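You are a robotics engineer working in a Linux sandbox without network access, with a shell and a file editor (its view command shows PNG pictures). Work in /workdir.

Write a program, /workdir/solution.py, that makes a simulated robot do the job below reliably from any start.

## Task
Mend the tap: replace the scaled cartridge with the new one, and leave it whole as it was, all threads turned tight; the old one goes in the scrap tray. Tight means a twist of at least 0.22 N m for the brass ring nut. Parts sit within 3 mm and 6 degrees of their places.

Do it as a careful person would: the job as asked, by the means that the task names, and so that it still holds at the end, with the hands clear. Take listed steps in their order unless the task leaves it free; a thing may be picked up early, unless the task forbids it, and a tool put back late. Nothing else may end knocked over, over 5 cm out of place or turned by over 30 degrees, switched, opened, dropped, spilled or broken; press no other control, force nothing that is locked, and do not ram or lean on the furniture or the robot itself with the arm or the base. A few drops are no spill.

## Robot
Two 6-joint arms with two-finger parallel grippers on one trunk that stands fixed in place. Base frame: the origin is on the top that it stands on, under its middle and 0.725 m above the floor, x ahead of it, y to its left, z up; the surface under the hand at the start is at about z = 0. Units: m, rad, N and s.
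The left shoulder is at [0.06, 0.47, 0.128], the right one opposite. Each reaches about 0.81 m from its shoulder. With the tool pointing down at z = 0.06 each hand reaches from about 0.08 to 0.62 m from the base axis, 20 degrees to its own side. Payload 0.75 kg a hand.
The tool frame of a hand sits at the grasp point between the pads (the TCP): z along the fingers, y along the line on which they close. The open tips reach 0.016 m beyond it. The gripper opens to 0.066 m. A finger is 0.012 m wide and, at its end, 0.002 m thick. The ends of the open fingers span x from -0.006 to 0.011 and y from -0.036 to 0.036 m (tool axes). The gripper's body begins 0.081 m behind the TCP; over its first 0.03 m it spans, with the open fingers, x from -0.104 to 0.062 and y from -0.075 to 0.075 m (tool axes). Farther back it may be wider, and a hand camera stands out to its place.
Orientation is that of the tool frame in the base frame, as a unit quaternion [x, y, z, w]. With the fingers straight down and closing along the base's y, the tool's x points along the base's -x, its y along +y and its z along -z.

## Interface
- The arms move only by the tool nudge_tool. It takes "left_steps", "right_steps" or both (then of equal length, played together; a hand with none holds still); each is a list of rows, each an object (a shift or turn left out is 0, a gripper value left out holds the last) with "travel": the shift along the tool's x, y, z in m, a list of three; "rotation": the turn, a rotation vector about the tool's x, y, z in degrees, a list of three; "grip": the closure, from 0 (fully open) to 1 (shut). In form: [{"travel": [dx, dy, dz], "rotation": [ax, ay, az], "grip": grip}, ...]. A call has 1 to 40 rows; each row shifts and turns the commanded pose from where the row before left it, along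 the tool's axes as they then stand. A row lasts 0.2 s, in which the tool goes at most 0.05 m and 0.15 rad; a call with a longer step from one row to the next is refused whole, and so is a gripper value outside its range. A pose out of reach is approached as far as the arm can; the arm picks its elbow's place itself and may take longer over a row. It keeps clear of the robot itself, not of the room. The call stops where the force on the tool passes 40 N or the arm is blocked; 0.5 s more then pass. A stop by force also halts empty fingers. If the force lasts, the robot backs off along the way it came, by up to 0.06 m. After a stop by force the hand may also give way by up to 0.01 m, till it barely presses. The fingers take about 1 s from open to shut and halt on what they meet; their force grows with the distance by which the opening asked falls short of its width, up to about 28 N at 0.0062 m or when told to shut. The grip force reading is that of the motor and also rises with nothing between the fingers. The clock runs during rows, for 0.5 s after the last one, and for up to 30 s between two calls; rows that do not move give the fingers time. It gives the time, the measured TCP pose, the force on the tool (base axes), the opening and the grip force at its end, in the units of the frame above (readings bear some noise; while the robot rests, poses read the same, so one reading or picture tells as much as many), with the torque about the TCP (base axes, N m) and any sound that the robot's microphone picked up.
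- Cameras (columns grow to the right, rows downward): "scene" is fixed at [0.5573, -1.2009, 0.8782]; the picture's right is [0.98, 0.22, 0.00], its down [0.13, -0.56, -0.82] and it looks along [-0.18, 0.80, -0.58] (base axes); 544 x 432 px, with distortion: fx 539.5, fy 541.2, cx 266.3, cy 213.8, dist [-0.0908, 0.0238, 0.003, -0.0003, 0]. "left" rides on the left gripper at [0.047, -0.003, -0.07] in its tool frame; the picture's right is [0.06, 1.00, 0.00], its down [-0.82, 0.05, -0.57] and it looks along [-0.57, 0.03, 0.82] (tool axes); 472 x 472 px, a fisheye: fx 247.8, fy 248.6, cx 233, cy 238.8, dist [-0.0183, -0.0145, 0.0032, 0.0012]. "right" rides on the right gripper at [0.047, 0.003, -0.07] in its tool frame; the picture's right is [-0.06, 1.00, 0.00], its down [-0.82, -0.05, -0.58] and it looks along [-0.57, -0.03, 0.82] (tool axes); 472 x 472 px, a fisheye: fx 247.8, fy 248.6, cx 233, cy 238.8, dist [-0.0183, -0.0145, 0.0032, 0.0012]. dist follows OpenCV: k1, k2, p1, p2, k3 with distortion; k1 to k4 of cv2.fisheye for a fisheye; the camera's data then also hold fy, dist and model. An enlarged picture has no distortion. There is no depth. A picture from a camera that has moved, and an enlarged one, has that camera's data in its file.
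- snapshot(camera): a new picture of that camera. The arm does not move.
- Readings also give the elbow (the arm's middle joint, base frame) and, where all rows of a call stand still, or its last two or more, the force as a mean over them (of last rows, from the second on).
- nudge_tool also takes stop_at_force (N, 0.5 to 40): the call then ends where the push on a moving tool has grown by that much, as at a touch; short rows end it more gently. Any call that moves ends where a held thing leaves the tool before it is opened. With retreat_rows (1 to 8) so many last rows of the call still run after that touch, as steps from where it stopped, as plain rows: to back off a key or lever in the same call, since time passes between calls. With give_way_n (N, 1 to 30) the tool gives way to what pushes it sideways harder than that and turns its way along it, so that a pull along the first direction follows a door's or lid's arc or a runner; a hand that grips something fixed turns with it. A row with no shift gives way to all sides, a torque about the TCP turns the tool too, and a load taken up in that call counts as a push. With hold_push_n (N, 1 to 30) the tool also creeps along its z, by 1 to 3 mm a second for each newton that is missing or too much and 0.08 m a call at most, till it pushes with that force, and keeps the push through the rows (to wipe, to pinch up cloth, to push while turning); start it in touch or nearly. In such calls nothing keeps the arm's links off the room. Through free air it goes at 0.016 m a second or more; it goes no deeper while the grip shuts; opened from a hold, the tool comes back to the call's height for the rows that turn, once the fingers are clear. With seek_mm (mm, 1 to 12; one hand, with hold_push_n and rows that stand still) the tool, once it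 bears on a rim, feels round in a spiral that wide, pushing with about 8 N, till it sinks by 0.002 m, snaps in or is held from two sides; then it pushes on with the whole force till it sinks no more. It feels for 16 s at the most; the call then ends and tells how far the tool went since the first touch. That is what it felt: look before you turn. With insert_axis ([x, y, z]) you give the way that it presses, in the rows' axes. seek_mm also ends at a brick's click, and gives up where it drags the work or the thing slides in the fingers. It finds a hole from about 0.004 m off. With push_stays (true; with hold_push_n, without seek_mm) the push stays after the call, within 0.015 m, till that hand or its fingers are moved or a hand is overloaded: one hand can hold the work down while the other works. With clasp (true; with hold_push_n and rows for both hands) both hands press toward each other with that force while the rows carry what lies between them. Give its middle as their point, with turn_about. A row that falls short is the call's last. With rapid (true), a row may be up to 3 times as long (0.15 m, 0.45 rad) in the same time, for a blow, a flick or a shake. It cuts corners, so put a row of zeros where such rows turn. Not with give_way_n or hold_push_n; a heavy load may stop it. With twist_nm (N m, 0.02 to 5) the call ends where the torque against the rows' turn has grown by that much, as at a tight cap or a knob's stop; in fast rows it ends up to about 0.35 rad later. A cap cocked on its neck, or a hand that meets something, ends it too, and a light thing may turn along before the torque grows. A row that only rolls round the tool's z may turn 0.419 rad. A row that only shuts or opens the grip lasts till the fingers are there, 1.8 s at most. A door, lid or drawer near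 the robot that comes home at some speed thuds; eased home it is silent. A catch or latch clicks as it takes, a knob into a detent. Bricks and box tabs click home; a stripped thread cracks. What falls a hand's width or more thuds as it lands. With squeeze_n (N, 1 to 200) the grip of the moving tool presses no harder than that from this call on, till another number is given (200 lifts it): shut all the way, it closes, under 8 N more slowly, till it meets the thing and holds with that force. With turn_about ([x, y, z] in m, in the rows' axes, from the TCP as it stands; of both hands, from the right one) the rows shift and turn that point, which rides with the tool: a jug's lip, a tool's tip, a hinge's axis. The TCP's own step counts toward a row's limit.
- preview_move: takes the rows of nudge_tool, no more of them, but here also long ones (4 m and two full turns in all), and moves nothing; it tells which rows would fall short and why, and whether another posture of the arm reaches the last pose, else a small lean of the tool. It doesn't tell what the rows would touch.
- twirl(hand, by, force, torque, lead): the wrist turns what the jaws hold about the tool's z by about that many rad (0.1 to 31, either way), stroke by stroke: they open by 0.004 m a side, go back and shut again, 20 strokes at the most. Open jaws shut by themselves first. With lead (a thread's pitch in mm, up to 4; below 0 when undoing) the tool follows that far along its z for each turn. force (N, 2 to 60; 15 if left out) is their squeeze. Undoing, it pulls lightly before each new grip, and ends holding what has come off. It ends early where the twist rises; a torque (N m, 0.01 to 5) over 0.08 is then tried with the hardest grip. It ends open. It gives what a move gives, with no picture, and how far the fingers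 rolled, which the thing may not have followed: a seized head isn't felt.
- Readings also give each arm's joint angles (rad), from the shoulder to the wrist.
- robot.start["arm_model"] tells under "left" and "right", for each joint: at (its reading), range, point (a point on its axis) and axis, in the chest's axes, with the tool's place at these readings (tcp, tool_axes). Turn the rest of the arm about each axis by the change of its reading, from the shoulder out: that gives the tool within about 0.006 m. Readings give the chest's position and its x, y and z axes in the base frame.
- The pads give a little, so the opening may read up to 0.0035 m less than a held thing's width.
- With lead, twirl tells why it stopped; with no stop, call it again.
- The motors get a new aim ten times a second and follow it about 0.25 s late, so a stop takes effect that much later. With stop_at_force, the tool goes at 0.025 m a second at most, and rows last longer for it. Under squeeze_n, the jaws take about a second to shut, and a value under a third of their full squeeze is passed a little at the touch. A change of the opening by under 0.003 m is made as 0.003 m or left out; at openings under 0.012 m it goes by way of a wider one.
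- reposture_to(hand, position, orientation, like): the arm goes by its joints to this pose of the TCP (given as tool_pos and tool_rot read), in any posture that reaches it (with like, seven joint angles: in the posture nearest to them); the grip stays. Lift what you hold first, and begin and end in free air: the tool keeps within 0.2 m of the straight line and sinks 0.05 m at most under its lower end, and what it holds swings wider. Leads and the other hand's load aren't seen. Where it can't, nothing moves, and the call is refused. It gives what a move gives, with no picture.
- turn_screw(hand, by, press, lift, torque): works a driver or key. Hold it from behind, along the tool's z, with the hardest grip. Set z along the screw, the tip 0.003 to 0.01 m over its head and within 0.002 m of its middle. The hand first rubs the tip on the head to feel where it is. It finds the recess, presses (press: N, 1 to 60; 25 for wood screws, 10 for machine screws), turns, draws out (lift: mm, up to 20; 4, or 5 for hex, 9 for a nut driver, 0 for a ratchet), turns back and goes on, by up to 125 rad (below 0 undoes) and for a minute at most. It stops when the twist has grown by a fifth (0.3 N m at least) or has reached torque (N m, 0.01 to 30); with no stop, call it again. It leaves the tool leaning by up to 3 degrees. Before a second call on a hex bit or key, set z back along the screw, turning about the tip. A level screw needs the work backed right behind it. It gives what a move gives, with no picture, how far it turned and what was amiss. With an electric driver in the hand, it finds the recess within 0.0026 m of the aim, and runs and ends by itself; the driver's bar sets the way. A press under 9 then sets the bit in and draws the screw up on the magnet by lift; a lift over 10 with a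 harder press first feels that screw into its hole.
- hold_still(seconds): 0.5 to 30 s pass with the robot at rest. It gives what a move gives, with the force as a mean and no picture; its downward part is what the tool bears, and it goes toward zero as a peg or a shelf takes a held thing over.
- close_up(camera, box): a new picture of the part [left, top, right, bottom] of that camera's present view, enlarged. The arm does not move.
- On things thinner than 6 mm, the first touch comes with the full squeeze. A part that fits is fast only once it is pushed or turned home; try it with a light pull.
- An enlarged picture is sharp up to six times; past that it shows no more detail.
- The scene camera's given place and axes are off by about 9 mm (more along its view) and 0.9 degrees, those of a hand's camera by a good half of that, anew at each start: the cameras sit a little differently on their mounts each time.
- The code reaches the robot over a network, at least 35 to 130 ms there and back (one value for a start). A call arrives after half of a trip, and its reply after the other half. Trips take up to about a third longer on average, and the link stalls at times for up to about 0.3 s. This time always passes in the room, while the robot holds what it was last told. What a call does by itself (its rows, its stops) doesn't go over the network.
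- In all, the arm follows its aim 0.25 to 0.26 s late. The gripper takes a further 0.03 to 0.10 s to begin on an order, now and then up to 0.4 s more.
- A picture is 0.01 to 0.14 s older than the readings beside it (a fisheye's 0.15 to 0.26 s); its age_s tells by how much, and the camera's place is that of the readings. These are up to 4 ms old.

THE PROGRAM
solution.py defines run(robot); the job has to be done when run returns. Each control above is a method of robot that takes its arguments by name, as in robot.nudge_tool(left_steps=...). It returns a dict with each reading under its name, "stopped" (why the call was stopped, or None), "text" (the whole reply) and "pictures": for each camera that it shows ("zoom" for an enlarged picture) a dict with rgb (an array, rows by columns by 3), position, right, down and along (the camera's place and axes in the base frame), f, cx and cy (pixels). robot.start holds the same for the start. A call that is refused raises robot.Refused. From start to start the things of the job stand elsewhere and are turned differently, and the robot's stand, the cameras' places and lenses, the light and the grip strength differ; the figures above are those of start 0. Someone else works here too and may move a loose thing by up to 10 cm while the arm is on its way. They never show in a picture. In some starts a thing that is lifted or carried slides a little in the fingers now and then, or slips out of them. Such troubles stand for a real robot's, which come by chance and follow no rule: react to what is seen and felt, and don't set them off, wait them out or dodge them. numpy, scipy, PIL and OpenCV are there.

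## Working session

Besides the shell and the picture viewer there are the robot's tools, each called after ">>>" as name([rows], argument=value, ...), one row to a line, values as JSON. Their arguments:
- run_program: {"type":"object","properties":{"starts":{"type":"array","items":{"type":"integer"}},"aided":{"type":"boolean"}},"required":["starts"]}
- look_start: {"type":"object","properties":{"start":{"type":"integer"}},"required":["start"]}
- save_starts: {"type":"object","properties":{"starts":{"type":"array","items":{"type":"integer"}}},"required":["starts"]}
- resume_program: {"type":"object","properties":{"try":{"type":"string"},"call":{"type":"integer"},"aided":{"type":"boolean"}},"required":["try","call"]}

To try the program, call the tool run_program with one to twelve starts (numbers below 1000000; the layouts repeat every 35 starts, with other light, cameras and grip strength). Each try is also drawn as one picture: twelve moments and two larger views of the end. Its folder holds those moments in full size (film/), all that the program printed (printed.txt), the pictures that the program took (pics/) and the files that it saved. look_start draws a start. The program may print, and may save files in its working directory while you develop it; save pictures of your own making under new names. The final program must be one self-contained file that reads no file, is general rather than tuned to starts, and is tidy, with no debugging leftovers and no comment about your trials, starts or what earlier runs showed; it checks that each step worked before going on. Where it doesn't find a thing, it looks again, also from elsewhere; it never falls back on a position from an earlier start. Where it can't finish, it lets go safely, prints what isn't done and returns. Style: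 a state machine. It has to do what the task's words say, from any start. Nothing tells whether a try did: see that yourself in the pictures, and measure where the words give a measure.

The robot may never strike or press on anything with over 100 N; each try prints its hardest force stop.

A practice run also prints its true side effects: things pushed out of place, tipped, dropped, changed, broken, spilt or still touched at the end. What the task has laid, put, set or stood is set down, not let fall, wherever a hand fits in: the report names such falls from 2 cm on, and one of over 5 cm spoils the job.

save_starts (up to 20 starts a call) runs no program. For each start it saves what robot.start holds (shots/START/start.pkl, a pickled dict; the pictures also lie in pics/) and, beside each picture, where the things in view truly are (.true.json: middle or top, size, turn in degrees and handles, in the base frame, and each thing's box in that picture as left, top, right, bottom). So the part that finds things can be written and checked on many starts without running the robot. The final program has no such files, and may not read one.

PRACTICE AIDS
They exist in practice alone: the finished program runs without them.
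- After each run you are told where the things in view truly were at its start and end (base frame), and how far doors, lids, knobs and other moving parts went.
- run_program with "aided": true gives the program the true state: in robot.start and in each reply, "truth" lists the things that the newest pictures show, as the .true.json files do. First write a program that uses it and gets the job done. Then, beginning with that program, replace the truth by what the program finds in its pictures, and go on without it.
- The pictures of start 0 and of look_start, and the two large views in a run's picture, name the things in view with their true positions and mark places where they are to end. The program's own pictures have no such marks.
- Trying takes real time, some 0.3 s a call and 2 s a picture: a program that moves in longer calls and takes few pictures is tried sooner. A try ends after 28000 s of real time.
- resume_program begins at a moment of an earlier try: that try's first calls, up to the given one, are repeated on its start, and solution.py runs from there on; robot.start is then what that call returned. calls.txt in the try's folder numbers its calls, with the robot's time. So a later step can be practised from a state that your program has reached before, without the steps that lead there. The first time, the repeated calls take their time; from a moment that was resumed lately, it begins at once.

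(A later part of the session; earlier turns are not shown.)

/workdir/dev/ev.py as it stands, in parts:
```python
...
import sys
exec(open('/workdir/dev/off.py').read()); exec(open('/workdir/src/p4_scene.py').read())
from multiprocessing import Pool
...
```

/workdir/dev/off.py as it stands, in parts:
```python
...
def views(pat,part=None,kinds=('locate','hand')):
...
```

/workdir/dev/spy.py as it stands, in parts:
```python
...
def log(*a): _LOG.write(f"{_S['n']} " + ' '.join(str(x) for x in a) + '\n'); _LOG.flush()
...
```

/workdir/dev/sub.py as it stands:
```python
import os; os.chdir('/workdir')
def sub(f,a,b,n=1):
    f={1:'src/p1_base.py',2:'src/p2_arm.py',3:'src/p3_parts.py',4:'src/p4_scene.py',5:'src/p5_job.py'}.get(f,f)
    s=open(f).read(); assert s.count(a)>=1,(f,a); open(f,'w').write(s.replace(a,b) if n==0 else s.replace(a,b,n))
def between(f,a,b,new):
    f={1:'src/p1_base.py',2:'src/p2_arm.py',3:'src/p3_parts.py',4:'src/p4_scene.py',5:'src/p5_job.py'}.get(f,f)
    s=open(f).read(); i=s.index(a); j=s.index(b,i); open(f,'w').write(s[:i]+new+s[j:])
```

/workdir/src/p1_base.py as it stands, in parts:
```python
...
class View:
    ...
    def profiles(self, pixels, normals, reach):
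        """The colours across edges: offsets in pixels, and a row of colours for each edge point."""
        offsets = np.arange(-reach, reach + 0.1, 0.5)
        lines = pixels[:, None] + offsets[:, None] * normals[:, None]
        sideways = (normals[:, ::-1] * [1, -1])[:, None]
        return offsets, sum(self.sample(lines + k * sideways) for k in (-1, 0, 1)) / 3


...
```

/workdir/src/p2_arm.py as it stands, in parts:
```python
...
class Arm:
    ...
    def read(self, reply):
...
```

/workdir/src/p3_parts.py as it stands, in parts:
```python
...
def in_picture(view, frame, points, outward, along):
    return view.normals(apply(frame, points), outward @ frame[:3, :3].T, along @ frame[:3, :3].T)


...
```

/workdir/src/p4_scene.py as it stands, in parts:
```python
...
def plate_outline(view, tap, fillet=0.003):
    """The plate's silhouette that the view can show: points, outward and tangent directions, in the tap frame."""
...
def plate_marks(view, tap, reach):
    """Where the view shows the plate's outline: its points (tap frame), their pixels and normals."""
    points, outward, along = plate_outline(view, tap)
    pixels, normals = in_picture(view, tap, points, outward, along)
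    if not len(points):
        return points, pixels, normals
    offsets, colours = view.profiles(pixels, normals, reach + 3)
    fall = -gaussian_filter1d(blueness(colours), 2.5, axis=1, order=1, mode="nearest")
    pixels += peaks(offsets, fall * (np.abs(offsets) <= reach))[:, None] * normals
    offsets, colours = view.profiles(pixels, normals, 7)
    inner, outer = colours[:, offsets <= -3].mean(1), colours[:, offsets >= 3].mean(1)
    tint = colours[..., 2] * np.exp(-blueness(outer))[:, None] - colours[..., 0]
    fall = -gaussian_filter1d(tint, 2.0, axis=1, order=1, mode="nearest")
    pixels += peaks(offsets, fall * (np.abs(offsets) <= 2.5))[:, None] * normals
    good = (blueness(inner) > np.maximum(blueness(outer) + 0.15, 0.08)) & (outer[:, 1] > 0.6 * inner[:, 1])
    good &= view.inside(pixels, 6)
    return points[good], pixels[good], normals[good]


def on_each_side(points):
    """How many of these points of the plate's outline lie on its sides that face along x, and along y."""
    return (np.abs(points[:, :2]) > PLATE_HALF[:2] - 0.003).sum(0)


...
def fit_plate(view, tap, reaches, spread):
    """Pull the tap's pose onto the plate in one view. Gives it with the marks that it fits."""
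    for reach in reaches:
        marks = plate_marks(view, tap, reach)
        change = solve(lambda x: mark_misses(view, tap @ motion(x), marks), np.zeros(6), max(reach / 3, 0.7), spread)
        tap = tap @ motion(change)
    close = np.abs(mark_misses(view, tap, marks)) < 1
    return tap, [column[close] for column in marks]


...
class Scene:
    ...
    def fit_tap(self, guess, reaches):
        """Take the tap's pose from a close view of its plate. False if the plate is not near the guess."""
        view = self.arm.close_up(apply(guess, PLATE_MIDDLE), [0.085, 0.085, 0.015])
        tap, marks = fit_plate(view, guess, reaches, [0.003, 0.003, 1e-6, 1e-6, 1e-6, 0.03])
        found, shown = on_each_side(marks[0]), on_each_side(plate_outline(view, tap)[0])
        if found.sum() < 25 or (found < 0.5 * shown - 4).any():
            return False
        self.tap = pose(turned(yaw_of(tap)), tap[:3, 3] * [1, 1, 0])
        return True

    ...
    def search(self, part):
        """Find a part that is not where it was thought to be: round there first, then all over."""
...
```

>>> run_program(starts=[5,12,8,10,11,13,14,15], aided=true)

```text
start 5: the program ran to its end; ended at 1156 s after 783 calls; force stops 0; side effects: none; picture: runs/023_start5/film.png
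truly, at the start (base frame, m): mixer tap body middle [0.286, -0.053, 0.06], turned -124.0 degrees; new cartridge middle [0.351, 0.123, 0.044], turned 178.0 degrees; chrome dome middle [0.312, -0.071, 0.109], turned -124.0 degrees; tap lever middle [0.29, -0.056, 0.133], turned -124.0 degrees; scrap tray top [0.233, 0.157, 0.016], turned -109.0 degrees; scrap tray middle [0.233, 0.157, 0.025], turned -109.0 degrees; plumbing board middle [0.308, -0.004, 0.006], turned -89.0 degrees; tap leaflet middle [0.6, 0.04, 0.133], turned -89.0 degrees
truly, at the end (base frame, m): mixer tap body middle [0.285, -0.054, 0.06], turned -124.0 degrees; new cartridge middle [0.311, -0.072, 0.105], turned 176.0 degrees; chrome dome middle [0.311, -0.072, 0.109], turned -130.0 degrees; tap lever middle [0.289, -0.057, 0.133], turned -124.0 degrees; scaled cartridge middle [0.235, 0.152, 0.048], turned -110.0 degrees; scrap tray top [0.233, 0.157, 0.016], turned -109.0 degrees; plumbing board middle [0.308, -0.005, 0.006], turned -89.0 degrees; scrap tray middle [0.233, 0.157, 0.025], turned -109.0 degrees; tap leaflet middle [0.6, 0.04, 0.133], turned -89.0 degrees
The tap is mended, and the scaled cartridge is in the scrap tray.

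start 12: the program ran to its end; ended at 1127 s after 757 calls; force stops 0; side effects: none; picture: runs/023_start12/film.png
truly, at the start (base frame, m): mixer tap body middle [0.329, -0.095, 0.06], turned -71.0 degrees; new cartridge middle [0.379, 0.077, 0.044], turned -97.0 degrees; chrome dome middle [0.359, -0.084, 0.109], turned -71.0 degrees; tap lever middle [0.333, -0.093, 0.133], turned -71.0 degrees; scrap tray top [0.235, 0.097, 0.016], turned -114.0 degrees; scrap tray middle [0.235, 0.097, 0.025], turned -114.0 degrees; plumbing board middle [0.307, -0.076, 0.006], turned -88.0 degrees; tap leaflet middle [0.591, -0.031, 0.133], turned -93.0 degrees
truly, at the end (base frame, m): mixer tap body middle [0.328, -0.095, 0.06], turned -71.0 degrees; new cartridge middle [0.358, -0.085, 0.105], turned -111.0 degrees; chrome dome middle [0.358, -0.085, 0.109], turned -72.0 degrees; tap lever middle [0.333, -0.094, 0.133], turned -70.0 degrees; scaled cartridge middle [0.24, 0.095, 0.048], turned -52.0 degrees; scrap tray top [0.234, 0.096, 0.016], turned -114.0 degrees; plumbing board middle [0.307, -0.076, 0.006], turned -88.0 degrees; tap leaflet middle [0.591, -0.031, 0.133], turned -93.0 degrees; scrap tray middle [0.234, 0.096, 0.025], turned -114.0 degrees
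The tap is mended, and the scaled cartridge is in the scrap tray.

start 8: the program ran to its end; ended at 1185 s after 764 calls; force stops 0; side effects: none; picture: runs/023_start8/film.png
truly, at the start (base frame, m): mixer tap body middle [0.323, -0.102, 0.06], turned -108.0 degrees; new cartridge middle [0.346, 0.07, 0.044], turned -173.0 degrees; chrome dome middle [0.353, -0.112, 0.109], turned -108.0 degrees; tap lever middle [0.327, -0.104, 0.133], turned -108.0 degrees; scrap tray top [0.215, 0.108, 0.016], turned -91.0 degrees; scrap tray middle [0.215, 0.108, 0.025], turned -91.0 degrees; plumbing board middle [0.309, -0.079, 0.006], turned -88.0 degrees; tap leaflet middle [0.587, -0.065, 0.133], turned -90.0 degrees
truly, at the end (base frame, m): mixer tap body middle [0.322, -0.103, 0.06], turned -108.0 degrees; new cartridge middle [0.352, -0.113, 0.105], turned 175.0 degrees; chrome dome middle [0.352, -0.113, 0.109], turned -112.0 degrees; tap lever middle [0.326, -0.105, 0.133], turned -106.0 degrees; scaled cartridge middle [0.218, 0.1, 0.048], turned -84.0 degrees; scrap tray top [0.215, 0.107, 0.016], turned -91.0 degrees; plumbing board middle [0.308, -0.08, 0.006], turned -88.0 degrees; tap leaflet middle [0.587, -0.065, 0.133], turned -90.0 degrees; scrap tray middle [0.215, 0.107, 0.025], turned -91.0 degrees
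The tap is mended, and the scaled cartridge is in the scrap tray.

start 10: the program ran to its end; ended at 1114 s after 750 calls; force stops 0; side effects: none; picture: runs/023_start10/film.png
truly, at the start (base frame, m): mixer tap body middle [0.287, -0.265, 0.06], turned -64.0 degrees; new cartridge middle [0.378, -0.065, 0.044], turned -159.0 degrees; chrome dome middle [0.316, -0.252, 0.109], turned -64.0 degrees; tap lever middle [0.291, -0.263, 0.133], turned -64.0 degrees; scrap tray top [0.236, 0.077, 0.016], turned -87.0 degrees; plumbing board middle [0.3, -0.17, 0.006], turned -87.0 degrees; tap leaflet middle [0.597, -0.119, 0.133], turned -89.0 degrees
truly, at the end (base frame, m): mixer tap body middle [0.287, -0.265, 0.06], turned -64.0 degrees; new cartridge middle [0.315, -0.252, 0.105], turned -170.0 degrees; chrome dome middle [0.315, -0.252, 0.109], turned -64.0 degrees; tap lever middle [0.292, -0.264, 0.133], turned -62.0 degrees; scaled cartridge middle [0.256, 0.069, 0.048], turned -32.0 degrees; scrap tray top [0.236, 0.077, 0.016], turned -87.0 degrees; plumbing board middle [0.3, -0.17, 0.006], turned -87.0 degrees; tap leaflet middle [0.597, -0.119, 0.133], turned -89.0 degrees; scrap tray middle [0.236, 0.077, 0.025], turned -87.0 degrees
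The tap is mended, and the scaled cartridge is in the scrap tray.

start 11: the program ran to its end; ended at 308 s after 205 calls; force stops 0; side effects: none; picture: runs/023_start11/film.png
truly, at the start (base frame, m): mixer tap body middle [0.233, -0.312, 0.06], turned -40.0 degrees; new cartridge middle [0.259, -0.093, 0.044], turned 173.0 degrees; chrome dome middle [0.254, -0.287, 0.109], turned -40.0 degrees; tap lever middle [0.236, -0.308, 0.133], turned -40.0 degrees; scrap tray top [0.1, -0.123, 0.016], turned -46.0 degrees; utility room door lever middle [0.416, 0.479, 0.296], turned to -0.0 degrees (shut 0.0, open 40.0); plumbing board middle [0.31, -0.267, 0.006], turned -46.0 degrees; utility room door middle [0.613, 0.69, 0.274], turned to 88.0 degrees (shut 0.0, open 100.0); tap leaflet middle [0.506, -0.039, 0.133], turned -51.0 degrees; scrap tray middle [0.1, -0.123, 0.025], turned -46.0 degrees
truly, at the end (base frame, m): mixer tap body middle [0.233, -0.312, 0.06], turned -40.0 degrees; new cartridge middle [0.259, -0.093, 0.044], turned 173.0 degrees; brass ring nut middle [0.254, -0.288, 0.106], turned -40.0 degrees; chrome dome middle [0.404, -0.344, 0.024], turned -63.0 degrees; tap lever middle [0.309, -0.428, 0.024], turned -82.0 degrees; scaled cartridge middle [0.254, -0.288, 0.105], turned -40.0 degrees; scrap tray top [0.1, -0.123, 0.016], turned -46.0 degrees; utility room door lever middle [0.416, 0.479, 0.296], turned to -0.0 degrees (shut 0.0, open 40.0); plumbing board middle [0.31, -0.267, 0.006], turned -46.0 degrees; scrap tray middle [0.1, -0.123, 0.025], turned -46.0 degrees; utility room door middle [0.613, 0.69, 0.274], turned to 88.0 degrees (shut 0.0, open 100.0); tap leaflet middle [0.506, -0.039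, 0.133], turned -51.0 degrees
truly, parts that move: utility room door lever turns from 0 (shut) to 40 (open) degrees: -0 at the start, -0 to -0 on the way, -0 at the end; utility room door turns from 0 (shut) to 100 (open) degrees: 88 at the start, 88 to 88 on the way, 88 at the end
Not done: the step 'take nut off' and all after it, because the tap is not where it was.

start 13: the program ran to its end; ended at 1156 s after 738 calls; force stops 0; side effects: none; picture: runs/023_start13/film.png
truly, at the start (base frame, m): mixer tap body middle [0.356, -0.282, 0.06], turned -97.0 degrees; new cartridge middle [0.283, -0.133, 0.044], turned -124.0 degrees; chrome dome middle [0.387, -0.285, 0.109], turned -97.0 degrees; tap lever middle [0.36, -0.282, 0.133], turned -97.0 degrees; scrap tray top [0.135, -0.115, 0.016], turned -50.0 degrees; utility room door lever middle [0.416, 0.479, 0.296], turned to -0.0 degrees (shut 0.0, open 40.0); plumbing board middle [0.333, -0.276, 0.006], turned -50.0 degrees; utility room door middle [0.613, 0.69, 0.274], turned to 88.0 degrees (shut 0.0, open 100.0)
truly, at the end (base frame, m): mixer tap body middle [0.355, -0.282, 0.06], turned -97.0 degrees; new cartridge middle [0.387, -0.286, 0.105], turned -152.0 degrees; chrome dome middle [0.387, -0.286, 0.109], turned -104.0 degrees; tap lever middle [0.36, -0.283, 0.133], turned -96.0 degrees; scaled cartridge middle [0.139, -0.119, 0.048], turned -48.0 degrees; scrap tray top [0.134, -0.115, 0.016], turned -50.0 degrees; utility room door lever middle [0.416, 0.479, 0.296], turned to -0.0 degrees (shut 0.0, open 40.0); plumbing board middle [0.332, -0.276, 0.006], turned -50.0 degrees; utility room door middle [0.613, 0.69, 0.274], turned to 88.0 degrees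 (shut 0.0, open 100.0); tap leaflet middle [0.503, -0.017, 0.133], turned -47.0 degrees; scrap tray middle [0.134, -0.115, 0.025], turned -50.0 degrees
truly, parts that move: utility room door lever turns from 0 (shut) to 40 (open) degrees: -0 at the start, -0 to -0 on the way, -0 at the end; utility room door turns from 0 (shut) to 100 (open) degrees: 88 at the start, 88 to 88 on the way, 88 at the end
The tap is mended, and the scaled cartridge is in the scrap tray.

start 14: the program ran to its end; ended at 785 s after 544 calls; force stops 0; side effects: none; picture: runs/023_start14/film.png
truly, at the start (base frame, m): mixer tap body middle [0.307, -0.158, 0.06], turned -68.0 degrees; new cartridge middle [0.335, -0.015, 0.044], turned -108.0 degrees; chrome dome middle [0.336, -0.147, 0.109], turned -68.0 degrees; tap lever middle [0.311, -0.157, 0.133], turned -68.0 degrees; scrap tray top [0.264, 0.107, 0.016], turned -89.0 degrees; plumbing board middle [0.318, -0.142, 0.006], turned -89.0 degrees; tap leaflet middle [0.596, -0.172, 0.133], turned -91.0 degrees; scrap tray middle [0.264, 0.107, 0.025], turned -89.0 degrees
truly, at the end (base frame, m): mixer tap body middle [0.307, -0.159, 0.06], turned -68.0 degrees; new cartridge middle [0.336, -0.147, 0.106], turned -111.0 degrees; brass ring nut middle [0.336, -0.147, 0.11], turned -100.0 degrees; chrome dome middle [0.344, -0.308, 0.024], turned -88.0 degrees; tap lever middle [0.223, -0.31, 0.024], turned -45.0 degrees; scaled cartridge middle [0.263, 0.103, 0.048], turned -51.0 degrees; scrap tray top [0.264, 0.107, 0.016], turned -89.0 degrees; plumbing board middle [0.318, -0.142, 0.006], turned -89.0 degrees; tap leaflet middle [0.596, -0.172, 0.133], turned -91.0 degrees; scrap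 tray middle [0.264, 0.107, 0.025], turned -89.0 degrees
Not done: the step 'screw nut on' and all after it, because the tap is not where it was.

start 15: the program ran to its end; ended at 1147 s after 731 calls; force stops 0; side effects: none; picture: runs/023_start15/film.png
truly, at the start (base frame, m): mixer tap body middle [0.332, -0.266, 0.06], turned -62.0 degrees; new cartridge middle [0.219, -0.143, 0.044], turned 22.0 degrees; chrome dome middle [0.36, -0.251, 0.109], turned -62.0 degrees; tap lever middle [0.336, -0.264, 0.133], turned -62.0 degrees; scrap tray top [0.107, -0.12, 0.016], turned -47.0 degrees; utility room door lever middle [0.416, 0.479, 0.296], turned to -0.0 degrees (shut 0.0, open 40.0); plumbing board middle [0.315, -0.267, 0.006], turned -47.0 degrees; utility room door middle [0.613, 0.69, 0.274], turned to 88.0 degrees (shut 0.0, open 100.0); scrap tray middle [0.107, -0.12, 0.025], turned -47.0 degrees; tap leaflet middle [0.454, 0.024, 0.133], turned -48.0 degrees
truly, at the end (base frame, m): mixer tap body middle [0.331, -0.266, 0.06], turned -62.0 degrees; new cartridge middle [0.359, -0.251, 0.105], turned -6.0 degrees; chrome dome middle [0.359, -0.251, 0.109], turned -67.0 degrees; tap lever middle [0.335, -0.264, 0.133], turned -62.0 degrees; scaled cartridge middle [0.113, -0.122, 0.048], turned -18.0 degrees; scrap tray top [0.107, -0.12, 0.016], turned -47.0 degrees; utility room door lever middle [0.416, 0.479, 0.296], turned to -0.0 degrees (shut 0.0, open 40.0); plumbing board middle [0.315, -0.267, 0.006], turned -47.0 degrees; utility room door middle [0.613, 0.69, 0.274], turned to 88.0 degrees (shut 0.0, open 100.0); scrap tray middle [0.107, -0.12, 0.025], turned -47.0 degrees; tap leaflet middle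 [0.454, 0.024, 0.133], turned -48.0 degrees
truly, parts that move: utility room door lever turns from 0 (shut) to 40 (open) degrees: -0 at the start, -0 to -0 on the way, -0 at the end; utility room door turns from 0 (shut) to 100 (open) degrees: 88 at the start, 88 to 88 on the way, 88 at the end
The tap is mended, and the scaled cartridge is in the scrap tray.
```

```bash
cd /workdir
tools/sm 023 3; for s in 11 14; do tools/lg 023 $s | grep "tap False" | head -2; done; n1=$(tools/lg 023 11 | grep "tap False" | head -1 | cut -d' ' -f1); n2=$(tools/lg 023 14 | grep "tap False" | tail -1 | cut -d' ' -f1); tools/vw 023 11:$n1 14:$n2
python - <<'EOF'
import re,glob,numpy as np
R=[]
for f in glob.glob('/workdir/runs/023*/log.txt'):
    for l in open(f):
        m=re.search(r'tap (True|False) \[([^\]]*)\]',l)
        if m: R.append(list(map(int,m[2].split())))
R=np.array(R); r=((R[:,:2]+4)/np.maximum(R[:,2:],1)).min(1); print(len(R),np.percentile(r,[0,5,10,25,50]).round(2),np.sort(R[:,:2].sum(1))[:10])
EOF
```

```text
== 10 True grip 29.1 -52:57; 
448 SEEK -> [-0.4 -0.7 102.7]
== 11 
149 TROUBLE the tap is not where it was gap 0.0661
159 TROUBLE the tap is not where it was gap 0.0661
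169 TROUBLE the tap is not where it was gap 0.0661
== 12 True grip 29.5 -59:62; 
381 SEEK -> [-1.3 -0.4 73.9]
== 13 True grip 32.8 -51:49; 
== 14 
335 TROUBLE the new cartridge was not where it had been gap 0.0658
468 TROUBLE the tap is not where it was gap 0.0658
482 TROUBLE the tap is not where it was gap 0.0658
== 15 True grip 33.0 -49:48; 
== 5 True grip 33.3 -51:50; 
== 8 True grip 33.2 -50:57; 
149 tap False [15 76 61 76] [-0.3 -0.5] -0.0 err [1.1 0.5]
159 tap False [14 76 58 76] [-0 0.1] 0.0 err [0.8 1.1]
468 tap False [26 72 61 72] [-0.3 -0.4] -0.0 err [-0.1 -0.2]
482 tap False [25 76 60 76] [-0.5 -0.4] -0.0 err [-0.3 -0.3]
134 [0.28 0.47 0.75 1.05 1.05] [47 58 62 66 68 69 70 77 78 81]
```

View /workdir/pics/a.png

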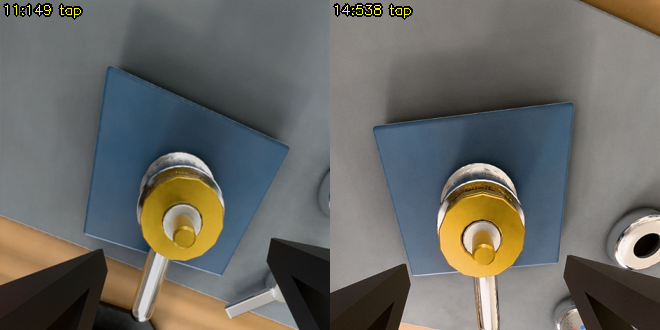

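```bash
cd /workdir && cat > dev/t10.py <<'EOF'
exec(open('/workdir/dev/off.py').read()); src=open('/workdir/src/p4_scene.py').read()
V=list(views('023*',None,('tap',)))
for a,b in (('x','x'),(' & (outer[:, 1] > 0.6 * inner[:, 1])',''),('marks)) < 1\n','marks)) < 2\n')):
    exec(src.replace(a,b)); out=[]
    for d in V[::2]:
        tap,m=fit_plate(d['v'],d['tap'],(12,6,3),[0.003, 0.003, 1e-6, 1e-6, 1e-6, 0.03]); out.append('%d,%d/%d,%d'%(*on_each_side(m[0]),*on_each_side(plate_outline(d['v'],tap)[0])))
    print(*out)
d=[d for d in V if d['id']=='023/11:149'][0]; v=d['v']; P,O,A=plate_outline(v,d['tap']); px,n=in_picture(v,d['tap'],P,O,A); o,c=v.profiles(px,n,6); print(c[P[:,0]>.057].mean(0)[::2].T.round())
EOF
python dev/t10.py
```

```text
15,76/61,76 13,70/58,70 15,71/59,71 26,72/61,72 24,72/60,72 25,71/60,71 65,3/65,3 35,12/35,13
52,76/61,76 51,70/58,70 53,71/59,71 60,72/61,72 60,72/60,72 60,71/60,71 65,3/65,3 35,12/35,13
18,76/61,76 16,70/58,70 16,71/59,71 26,72/61,72 24,72/60,72 25,71/60,71 65,3/65,3 35,12/35,13
[[54. 51. 51. 52. 51. 48. 56. 61. 41. 31. 34. 37. 41.]
 [78. 75. 75. 75. 73. 69. 74. 73. 49. 38. 40. 43. 46.]
 [98. 94. 93. 94. 91. 86. 87. 83. 54. 40. 41. 44. 47.]]
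```

```bash
cd /workdir && python - <<'EOF'
exec(open('/workdir/dev/sub.py').read())
sub(4,"outer[:, 1] > 0.6 * inner[:, 1]","outer[:, 1] > 0.3 * inner[:, 1]")
sub(4,"found < 0.5 * shown - 4","found < 0.4 * shown - 4")
EOF
tools/mk
```

```text
(no output)
```

>>> run_program(starts=[11,16,17,18,19,20,22,23,25,26,27,28], aided=true)

```text
start 11: the program ran to its end; ended at 1050 s after 703 calls; force stops 0; side effects: none; picture: runs/024_start11/film.png
truly, at the start (base frame, m): mixer tap body middle [0.233, -0.312, 0.06], turned -40.0 degrees; new cartridge middle [0.259, -0.093, 0.044], turned 173.0 degrees; chrome dome middle [0.254, -0.287, 0.109], turned -40.0 degrees; tap lever middle [0.236, -0.308, 0.133], turned -40.0 degrees; scrap tray top [0.1, -0.123, 0.016], turned -46.0 degrees; utility room door lever middle [0.416, 0.479, 0.296], turned to -0.0 degrees (shut 0.0, open 40.0); plumbing board middle [0.31, -0.267, 0.006], turned -46.0 degrees; utility room door middle [0.613, 0.69, 0.274], turned to 88.0 degrees (shut 0.0, open 100.0); tap leaflet middle [0.506, -0.039, 0.133], turned -51.0 degrees; scrap tray middle [0.1, -0.123, 0.025], turned -46.0 degrees
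truly, at the end (base frame, m): mixer tap body middle [0.233, -0.312, 0.06], turned -40.0 degrees; new cartridge middle [0.254, -0.287, 0.105], turned 154.0 degrees; chrome dome middle [0.254, -0.288, 0.109], turned -34.0 degrees; tap lever middle [0.236, -0.308, 0.133], turned -40.0 degrees; scaled cartridge middle [0.104, -0.129, 0.048], turned 0.0 degrees; scrap tray top [0.1, -0.123, 0.016], turned -46.0 degrees; utility room door lever middle [0.416, 0.479, 0.296], turned to -0.0 degrees (shut 0.0, open 40.0); plumbing board middle [0.31, -0.267, 0.006], turned -46.0 degrees; scrap tray middle [0.1, -0.123, 0.025], turned -46.0 degrees; utility room door middle [0.613, 0.69, 0.274], turned to 88.0 degrees (shut 0.0, open 100.0); tap leaflet middle [0.506, -0.039, 0.133], turned -51.0 degrees
truly, parts that move: utility room door lever turns from 0 (shut) to 40 (open) degrees: -0 at the start, -0 to -0 on the way, -0 at the end; utility room door turns from 0 (shut) to 100 (open) degrees: 88 at the start, 88 to 88 on the way, 88 at the end
The tap is mended, and the scaled cartridge is in the scrap tray.

start 16: the program ran to its end; ended at 1167 s after 763 calls; force stops 0; side effects: none; picture: runs/024_start16/film.png
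truly, at the start (base frame, m): mixer tap body middle [0.323, -0.27, 0.06], turned -66.0 degrees; new cartridge middle [0.249, -0.086, 0.044], turned -167.0 degrees; chrome dome middle [0.352, -0.257, 0.109], turned -66.0 degrees; tap lever middle [0.327, -0.268, 0.133], turned -66.0 degrees; scrap tray top [0.112, -0.119, 0.016], turned -45.0 degrees; utility room door lever middle [0.416, 0.479, 0.296], turned to -0.0 degrees (shut 0.0, open 40.0); plumbing board middle [0.324, -0.259, 0.006], turned -45.0 degrees; utility room door middle [0.613, 0.69, 0.274], turned to 88.0 degrees (shut 0.0, open 100.0)
truly, at the end (base frame, m): mixer tap body middle [0.322, -0.27, 0.06], turned -66.0 degrees; new cartridge middle [0.351, -0.258, 0.105], turned 165.0 degrees; chrome dome middle [0.351, -0.258, 0.109], turned -119.0 degrees; tap lever middle [0.327, -0.268, 0.133], turned -66.0 degrees; scaled cartridge middle [0.115, -0.123, 0.048], turned -21.0 degrees; scrap tray top [0.111, -0.119, 0.016], turned -45.0 degrees; utility room door lever middle [0.416, 0.479, 0.296], turned to -0.0 degrees (shut 0.0, open 40.0); plumbing board middle [0.324, -0.26, 0.006], turned -45.0 degrees; utility room door middle [0.613, 0.69, 0.274], turned to 88.0 degrees (shut 0.0, open 100.0); scrap tray middle [0.111, -0.119, 0.025], turned -45.0 degrees; tap leaflet middle [0.532, -0.044, 0.133], turned -43.0 degrees
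truly, parts that move: utility room door lever turns from 0 (shut) to 40 (open) degrees: -0 at the start, -0 to -0 on the way, -0 at the end; utility room door turns from 0 (shut) to 100 (open) degrees: 88 at the start, 88 to 88 on the way, 88 at the end
The tap is mended, and the scaled cartridge is in the scrap tray.

start 17: the program ran to its end; ended at 1218 s after 802 calls; force stops 0; side effects: none; picture: runs/024_start17/film.png
truly, at the start (base frame, m): mixer tap body middle [0.39, -0.328, 0.06], turned -22.0 degrees; new cartridge middle [0.297, -0.225, 0.044], turned -74.0 degrees; chrome dome middle [0.401, -0.299, 0.109], turned -22.0 degrees; tap lever middle [0.391, -0.324, 0.133], turned -22.0 degrees; scrap tray top [0.117, -0.149, 0.016], turned -42.0 degrees; utility room door lever middle [0.416, 0.479, 0.296], turned to -0.0 degrees (shut 0.0, open 40.0); plumbing board middle [0.335, -0.281, 0.006], turned -42.0 degrees; utility room door middle [0.613, 0.69, 0.274], turned to 88.0 degrees (shut 0.0, open 100.0); scrap tray middle [0.117, -0.149, 0.025], turned -42.0 degrees; tap leaflet middle [0.502, -0.042, 0.133], turned -46.0 degrees
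truly, at the end (base frame, m): mixer tap body middle [0.389, -0.329, 0.06], turned -22.0 degrees; chrome dome middle [0.401, -0.299, 0.109], turned -4.0 degrees; tap lever middle [0.391, -0.325, 0.133], turned -22.0 degrees; scaled cartridge middle [0.123, -0.153, 0.048], turned 29.0 degrees; scrap tray top [0.116, -0.149, 0.016], turned -42.0 degrees; utility room door lever middle [0.416, 0.479, 0.296], turned to -0.0 degrees (shut 0.0, open 40.0); plumbing board middle [0.335, -0.281, 0.006], turned -42.0 degrees; utility room door middle [0.613, 0.69, 0.274], turned to 88.0 degrees (shut 0.0, open 100.0); tap leaflet middle [0.502, -0.042, 0.133], turned -46.0 degrees; scrap tray middle [0.116, -0.149, 0.025], turned -42.0 degrees
truly, parts that move: utility room door lever turns from 0 (shut) to 40 (open) degrees: -0 at the start, -0 to -0 on the way, -0 at the end; utility room door turns from 0 (shut) to 100 (open) degrees: 88 at the start, 88 to 88 on the way, 88 at the end
The tap is mended, and the scaled cartridge is in the scrap tray.

start 18: the program ran to its end; ended at 1118 s after 749 calls; force stops 0; side effects: none; picture: runs/024_start18/film.png
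truly, at the start (base frame, m): mixer tap body middle [0.404, -0.318, 0.06], turned -94.0 degrees; new cartridge middle [0.253, -0.185, 0.044], turned -34.0 degrees; chrome dome middle [0.436, -0.32, 0.109], turned -94.0 degrees; tap lever middle [0.409, -0.319, 0.133], turned -94.0 degrees; scrap tray top [0.131, -0.115, 0.016], turned -44.0 degrees; utility room door lever middle [0.416, 0.479, 0.296], turned to -0.0 degrees (shut 0.0, open 40.0); utility room door middle [0.613, 0.69, 0.274], turned to 88.0 degrees (shut 0.0, open 100.0); plumbing board middle [0.345, -0.253, 0.006], turned -44.0 degrees
truly, at the end (base frame, m): mixer tap body middle [0.403, -0.318, 0.06], turned -94.0 degrees; chrome dome middle [0.435, -0.321, 0.109], turned -92.0 degrees; tap lever middle [0.408, -0.319, 0.133], turned -94.0 degrees; scaled cartridge middle [0.149, -0.132, 0.048], turned -41.0 degrees; scrap tray top [0.131, -0.115, 0.016], turned -44.0 degrees; utility room door lever middle [0.416, 0.479, 0.296], turned to -0.0 degrees (shut 0.0, open 40.0); plumbing board middle [0.345, -0.253, 0.006], turned -44.0 degrees; utility room door middle [0.613, 0.69, 0.274], turned to 88.0 degrees (shut 0.0, open 100.0); tap leaflet middle [0.571, -0.08, 0.133], turned -44.0 degrees; scrap tray middle [0.131, -0.115, 0.025], turned -44.0 degrees
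truly, parts that move: utility room door lever turns from 0 (shut) to 40 (open) degrees: -0 at the start, -0 to -0 on the way, -0 at the end; utility room door turns from 0 (shut) to 100 (open) degrees: 88 at the start, 88 to 88 on the way, 88 at the end
The tap is mended, and the scaled cartridge is in the scrap tray.

start 19: the program ran to its end; ended at 1188 s after 745 calls; force stops 0; side effects: none; picture: runs/024_start19/film.png
truly, at the start (base frame, m): mixer tap body middle [0.369, -0.319, 0.06], turned -59.0 degrees; new cartridge middle [0.257, -0.081, 0.044], turned 135.0 degrees; chrome dome middle [0.396, -0.303, 0.109], turned -59.0 degrees; tap lever middle [0.373, -0.316, 0.133], turned -59.0 degrees; scrap tray top [0.127, -0.117, 0.016], turned -50.0 degrees; utility room door lever middle [0.416, 0.479, 0.296], turned to -0.0 degrees (shut 0.0, open 40.0); utility room door middle [0.613, 0.69, 0.274], turned to 88.0 degrees (shut 0.0, open 100.0); plumbing board middle [0.325, -0.277, 0.006], turned -50.0 degrees; scrap tray middle [0.127, -0.117, 0.025], turned -50.0 degrees
truly, at the end (base frame, m): mixer tap body middle [0.368, -0.319, 0.06], turned -59.0 degrees; new cartridge middle [0.395, -0.303, 0.105], turned 98.0 degrees; chrome dome middle [0.395, -0.303, 0.109], turned -50.0 degrees; tap lever middle [0.372, -0.317, 0.133], turned -59.0 degrees; scaled cartridge middle [0.132, -0.124, 0.048], turned -3.0 degrees; scrap tray top [0.126, -0.117, 0.016], turned -50.0 degrees; utility room door lever middle [0.416, 0.479, 0.296], turned to -0.0 degrees (shut 0.0, open 40.0); plumbing board middle [0.324, -0.278, 0.006], turned -50.0 degrees; utility room door middle [0.613, 0.69, 0.274], turned to 88.0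 degrees (shut 0.0, open 100.0); tap leaflet middle [0.576, -0.096, 0.133], turned -44.0 degrees; scrap tray middle [0.126, -0.117, 0.025], turned -50.0 degrees
truly, parts that move: utility room door lever turns from 0 (shut) to 40 (open) degrees: -0 at the start, -0 to -0 on the way, -0 at the end; utility room door turns from 0 (shut) to 100 (open) degrees: 88 at the start, 88 to 88 on the way, 88 at the end
The tap is mended, and the scaled cartridge is in the scrap tray.

start 20: the program ran to its end; ended at 1108 s after 737 calls; force stops 0; side effects: none; picture: runs/024_start20/film.png
truly, at the start (base frame, m): mixer tap body middle [0.334, -0.348, 0.06], turned -21.0 degrees; new cartridge middle [0.379, -0.154, 0.044], turned 11.0 degrees; chrome dome middle [0.345, -0.319, 0.109], turned -21.0 degrees; tap lever middle [0.336, -0.344, 0.133], turned -21.0 degrees; scrap tray top [0.165, -0.164, 0.016], turned -98.0 degrees; utility room door lever middle [0.416, 0.479, 0.296], turned to -0.0 degrees (shut 0.0, open 40.0); utility room door middle [0.613, 0.69, 0.274], turned to 88.0 degrees (shut 0.0, open 100.0); plumbing board middle [0.359, -0.271, 0.006], turned -48.0 degrees; scrap tray middle [0.165, -0.164, 0.025], turned -98.0 degrees
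truly, at the end (base frame, m): mixer tap body middle [0.333, -0.349, 0.06], turned -21.0 degrees; new cartridge middle [0.344, -0.319, 0.105], turned -6.0 degrees; chrome dome middle [0.344, -0.319, 0.109], turned -17.0 degrees; tap lever middle [0.335, -0.344, 0.133], turned -22.0 degrees; scaled cartridge middle [0.168, -0.165, 0.048], turned 20.0 degrees; scrap tray top [0.164, -0.164, 0.016], turned -98.0 degrees; utility room door lever middle [0.416, 0.479, 0.296], turned to -0.0 degrees (shut 0.0, open 40.0); plumbing board middle [0.358, -0.271, 0.006], turned -48.0 degrees; scrap tray middle [0.164, -0.164, 0.025], turned -98.0 degrees; utility room door middle [0.613, 0.69, 0.274], turned to 88.0 degrees (shut 0.0, open 100.0); tap leaflet middle [0.547, -0.053, 0.133], turned -46.0 degrees
truly, parts that move: utility room door lever turns from 0 (shut) to 40 (open) degrees: -0 at the start, -0 to -0 on the way, -0 at the end; utility room door turns from 0 (shut) to 100 (open) degrees: 88 at the start, 88 to 88 on the way, 88 at the end
The tap is mended, and the scaled cartridge is in the scrap tray.

start 22: the program ran to its end; ended at 1104 s after 747 calls; force stops 0; side effects: none; picture: runs/024_start22/film.png
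truly, at the start (base frame, m): mixer tap body middle [0.336, -0.251, 0.06], turned -40.0 degrees; new cartridge middle [0.267, -0.088, 0.044], turned -106.0 degrees; chrome dome middle [0.357, -0.227, 0.109], turned -40.0 degrees; tap lever middle [0.339, -0.247, 0.133], turned -40.0 degrees; scrap tray top [0.119, -0.118, 0.016], turned -49.0 degrees; utility room door lever middle [0.416, 0.479, 0.296], turned to -0.0 degrees (shut 0.0, open 40.0); utility room door middle [0.613, 0.69, 0.274], turned to 88.0 degrees (shut 0.0, open 100.0); plumbing board middle [0.321, -0.273, 0.006], turned -49.0 degrees; scrap tray middle [0.119, -0.118, 0.025], turned -49.0 degrees
truly, at the end (base frame, m): mixer tap body middle [0.336, -0.251, 0.06], turned -40.0 degrees; chrome dome middle [0.356, -0.227, 0.109], turned 30.0 degrees; tap lever middle [0.339, -0.248, 0.133], turned -40.0 degrees; scaled cartridge middle [0.122, -0.121, 0.048], turned 1.0 degrees; scrap tray top [0.118, -0.119, 0.016], turned -49.0 degrees; utility room door lever middle [0.416, 0.479, 0.296], turned to -0.0 degrees (shut 0.0, open 40.0); plumbing board middle [0.321, -0.273, 0.006], turned -49.0 degrees; tap leaflet middle [0.499, -0.04, 0.133], turned -46.0 degrees; scrap tray middle [0.118, -0.119, 0.025], turned -49.0 degrees; utility room door middle [0.613, 0.69, 0.274], turned to 88.0 degrees (shut 0.0, open 100.0)
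truly, parts that move: utility room door lever turns from 0 (shut) to 40 (open) degrees: -0 at the start, -0 to -0 on the way, -0 at the end; utility room door turns from 0 (shut) to 100 (open) degrees: 88 at the start, 88 to 88 on the way, 88 at the end
The tap is mended, and the scaled cartridge is in the scrap tray.

start 23: the program ran to its end; ended at 1125 s after 726 calls; force stops 0; side effects: none; picture: runs/024_start23/film.png
truly, at the start (base frame, m): mixer tap body middle [0.307, -0.281, 0.06], turned -54.0 degrees; new cartridge middle [0.238, -0.174, 0.044], turned -42.0 degrees; chrome dome middle [0.332, -0.262, 0.109], turned -54.0 degrees; tap lever middle [0.31, -0.278, 0.133], turned -54.0 degrees; scrap tray top [0.122, -0.138, 0.016], turned -42.0 degrees; utility room door lever middle [0.416, 0.479, 0.296], turned to -0.0 degrees (shut 0.0, open 40.0); plumbing board middle [0.341, -0.268, 0.006], turned -42.0 degrees; utility room door middle [0.613, 0.69, 0.274], turned to 88.0 degrees (shut 0.0, open 100.0)
truly, at the end (base frame, m): mixer tap body middle [0.306, -0.281, 0.06], turned -55.0 degrees; chrome dome middle [0.332, -0.263, 0.109], turned -57.0 degrees; tap lever middle [0.31, -0.279, 0.133], turned -54.0 degrees; scaled cartridge middle [0.13, -0.142, 0.048], turned -14.0 degrees; scrap tray top [0.122, -0.138, 0.016], turned -42.0 degrees; utility room door lever middle [0.416, 0.479, 0.296], turned to -0.0 degrees (shut 0.0, open 40.0); plumbing board middle [0.341, -0.269, 0.006], turned -42.0 degrees; scrap tray middle [0.122, -0.138, 0.025], turned -42.0 degrees; utility room door middle [0.613, 0.69, 0.274], turned to 88.0 degrees (shut 0.0, open 100.0); tap leaflet middle [0.476, 0.022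, 0.133], turned -44.0 degrees
truly, parts that move: utility room door lever turns from 0 (shut) to 40 (open) degrees: -0 at the start, -0 to -0 on the way, -0 at the end; utility room door turns from 0 (shut) to 100 (open) degrees: 88 at the start, 88 to 88 on the way, 88 at the end
The tap is mended, and the scaled cartridge is in the scrap tray.

start 25: the program ran to its end; ended at 1160 s after 743 calls; force stops 0; side effects: none; picture: runs/024_start25/film.png
truly, at the start (base frame, m): mixer tap body middle [0.274, -0.17, 0.06], turned -73.0 degrees; new cartridge middle [0.346, 0.054, 0.044], turned -7.0 degrees; chrome dome middle [0.304, -0.16, 0.109], turned -73.0 degrees; tap lever middle [0.278, -0.168, 0.133], turned -73.0 degrees; scrap tray top [0.196, 0.035, 0.016], turned 91.0 degrees
truly, at the end (base frame, m): mixer tap body middle [0.273, -0.17, 0.06], turned -73.0 degrees; new cartridge middle [0.303, -0.161, 0.105], turned -18.0 degrees; chrome dome middle [0.304, -0.16, 0.109], turned -76.0 degrees; tap lever middle [0.278, -0.17, 0.133], turned -70.0 degrees; scaled cartridge middle [0.206, 0.033, 0.048], turned -50.0 degrees; scrap tray top [0.196, 0.035, 0.016], turned 91.0 degrees; plumbing board middle [0.302, -0.072, 0.006], turned -90.0 degrees; scrap tray middle [0.196, 0.035, 0.025], turned 91.0 degrees; tap leaflet middle [0.595, -0.023, 0.133], turned -88.0 degrees
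The tap is mended, and the scaled cartridge is in the scrap tray.

start 26: the program ran to its end; ended at 1077 s after 719 calls; force stops 0; side effects: none; picture: runs/024_start26/film.png
truly, at the start (base frame, m): mixer tap body middle [0.359, -0.338, 0.06], turned -46.0 degrees; new cartridge middle [0.266, -0.192, 0.044], turned -51.0 degrees; chrome dome middle [0.381, -0.316, 0.109], turned -46.0 degrees; tap lever middle [0.362, -0.335, 0.133], turned -46.0 degrees; scrap tray top [0.11, -0.103, 0.016], turned -45.0 degrees; utility room door lever middle [0.416, 0.479, 0.296], turned to -0.0 degrees (shut 0.0, open 40.0); plumbing board middle [0.322, -0.246, 0.006], turned -45.0 degrees; utility room door middle [0.613, 0.69, 0.274], turned to 88.0 degrees (shut 0.0, open 100.0); scrap tray middle [0.11, -0.103, 0.025], turned -45.0 degrees; tap leaflet middle [0.526, -0.039, 0.133], turned -46.0 degrees
truly, at the end (base frame, m): mixer tap body middle [0.358, -0.338, 0.06], turned -46.0 degrees; new cartridge middle [0.381, -0.317, 0.105], turned -79.0 degrees; chrome dome middle [0.381, -0.316, 0.109], turned -50.0 degrees; tap lever middle [0.361, -0.335, 0.133], turned -46.0 degrees; scaled cartridge middle [0.11, -0.103, 0.048], turned 9.0 degrees; scrap tray top [0.11, -0.103, 0.016], turned -45.0 degrees; utility room door lever middle [0.416, 0.479, 0.296], turned to -0.0 degrees (shut 0.0, open 40.0); plumbing board middle [0.322, -0.246, 0.006], turned -45.0 degrees; utility room door middle [0.613, 0.69, 0.274], turned to 88.0 degrees (shut 0.0, open 100.0); tap leaflet middle [0.526, -0.039, 0.133], turned -46.0 degrees; scrap tray middle [0.11, -0.103, 0.025], turned -45.0 degrees
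truly, parts that move: utility room door lever turns from 0 (shut) to 40 (open) degrees: -0 at the start, -0 to -0 on the way, -0 at the end; utility room door turns from 0 (shut) to 100 (open) degrees: 88 at the start, 88 to 88 on the way, 88 at the end
The tap is mended, and the scaled cartridge is in the scrap tray.

start 27: the program ran to its end; ended at 379 s after 333 calls; force stops 0; side effects: none; picture: runs/024_start27/film.png
truly, at the start (base frame, m): mixer tap body middle [0.191, -0.034, 0.06], turned -93.0 degrees; new cartridge middle [0.318, 0.092, 0.044], turned 128.0 degrees; chrome dome middle [0.222, -0.036, 0.109], turned -93.0 degrees; tap lever middle [0.195, -0.034, 0.133], turned -93.0 degrees; scrap tray top [0.182, 0.169, 0.016], turned -117.0 degrees; plumbing board middle [0.281, -0.013, 0.006], turned -85.0 degrees; scrap tray middle [0.182, 0.169, 0.025], turned -117.0 degrees; tap leaflet middle [0.579, -0.078, 0.133], turned -90.0 degrees
truly, at the end (base frame, m): mixer tap body middle [0.191, -0.034, 0.06], turned -93.0 degrees; new cartridge middle [0.318, 0.092, 0.044], turned 128.0 degrees; chrome dome middle [0.222, -0.036, 0.109], turned -93.0 degrees; tap lever middle [0.195, -0.034, 0.133], turned -93.0 degrees; scrap tray top [0.182, 0.169, 0.016], turned -117.0 degrees; plumbing board middle [0.281, -0.013, 0.006], turned -85.0 degrees; scrap tray middle [0.182, 0.169, 0.025], turned -117.0 degrees; tap leaflet middle [0.579, -0.078, 0.133], turned -90.0 degrees
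Not done: the step 'look round' and all after it, because the tap was not found again.

start 28: the program ran to its end; ended at 1184 s after 790 calls; force stops 0; side effects: none; picture: runs/024_start28/film.png
truly, at the start (base frame, m): mixer tap body middle [0.324, -0.064, 0.06], turned -87.0 degrees; new cartridge middle [0.369, 0.103, 0.044], turned -36.0 degrees; chrome dome middle [0.356, -0.063, 0.109], turned -87.0 degrees; tap lever middle [0.329, -0.064, 0.133], turned -87.0 degrees; scrap tray top [0.216, 0.134, 0.016], turned -68.0 degrees; plumbing board middle [0.294, -0.075, 0.006], turned -84.0 degrees; scrap tray middle [0.216, 0.134, 0.025], turned -68.0 degrees; tap leaflet middle [0.595, -0.043, 0.133], turned -91.0 degrees
truly, at the end (base frame, m): mixer tap body middle [0.325, -0.066, 0.06], turned -89.0 degrees; new cartridge middle [0.357, -0.066, 0.105], turned -65.0 degrees; chrome dome middle [0.357, -0.066, 0.109], turned -83.0 degrees; tap lever middle [0.33, -0.066, 0.133], turned -89.0 degrees; scaled cartridge middle [0.226, 0.133, 0.048], turned -72.0 degrees; scrap tray top [0.216, 0.133, 0.016], turned -68.0 degrees; plumbing board middle [0.294, -0.075, 0.006], turned -84.0 degrees; tap leaflet middle [0.595, -0.043, 0.133], turned -91.0 degrees; scrap tray middle [0.216, 0.133, 0.025], turned -68.0 degrees
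The tap is mended, and the scaled cartridge is in the scrap tray.
```

```bash
cd /workdir
tools/sm 024 4; tools/lg 024 27 | head -12; tools/lg 024 25 | tail -9
```

```text
== 11 True grip 29.8 -45:65; 
591 SEEK -> [0.6 0.4 97.8]
== 16 True grip 29.5 -53:60; 
== 17 True grip 29.7 -50:50; 
383 TROUBLE the new cartridge did not go in gap 0.0106
== 18 True grip 32.7 -40:48; 
== 19 True grip 31.9 -42:49; 
== 20 True grip 28.9 -44:59; 
394 TROUBLE the brass ring nut was not where it had been gap 0.0658
== 22 True grip 32.9 -49:56; 
== 23 True grip 32.4 -54:58; 
== 25 True grip 30.7 -32:55; 
453 SEEK -> [-1.9 -1.1 101.8]
706 SEEK -> [0.1 -0.1 119.8]
== 26 True grip 32.6 -53:52; 
== 27 
24 TROUBLE the views of the plate do not agree gap 0.066
50 TROUBLE the views of the plate do not agree gap 0.066
76 TROUBLE the views of the plate do not agree gap 0.066
137 TROUBLE the tap is not where it was gap 0.066
== 28 True grip 32.7 -47:75; 
24 TROUBLE the views of the plate do not agree gap 0.066
50 TROUBLE the views of the plate do not agree gap 0.066
76 TROUBLE the views of the plate do not agree gap 0.066
102 calib [224 -37.5] -183.0 lift 1.8 [0.3 0.7 2.4 -4.7 0.4] [3.2 3.9 -27.4]
106 locate new cartridge None [0.51] TRUE at [89.2 132.8 44 ] tilt 0
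109 locate new cartridge None [0.34] TRUE at [89.2 132.8 44 ] tilt 0
112 locate new cartridge None [0.43] TRUE at [89.2 132.8 44 ] tilt 0
115 locate new cartridge None [0.31] TRUE at [89.2 132.8 44 ] tilt 0
116 locate new cartridge None [0.14] TRUE at [89.2 132.8 44 ] tilt 0
119 locate new cartridge None [0.26] TRUE at [89.2 132.8 44 ] tilt 0
120 locate new cartridge None [0.31] TRUE at [89.2 132.8 44 ] tilt 0
134 tray [-217.2 -26.4] [-220.1 178.1]
707 touch tip [0.4 0.1 119.7] fz 14.88
708 hand tap lever [1.8 0.2 17.3] d [-0.5 0 -1.5] [-0 0.9 -1.5] [0.67, 0.9, 0.81] 0.041 err [-0.1 0.4 -0.8] tilt 1/1
718 tap True [43 76 43 76] [-0.9 -0.1] -0.1 err [0.3 0.5]
719 locate tap lever [0.6 -0.1 121.1] yaw 1.7 [0.85] err [0.2 1.1 -0.9] tilt 0/0
731 touch tip [0.4 0.8 146 ] fz 7.93
736 HEARD snap fz 17.6
741 tap True [43 76 43 76] [-0.7 -0.2] -0.0 err [0.5 0.4]
742 locate tap lever [0.3 0.2 120.7] yaw 1.9 [0.83] err [0.1 1.1 -0.3] tilt 0/0
743 end cpu 8 drag [2.1 3.2 3.5]
```

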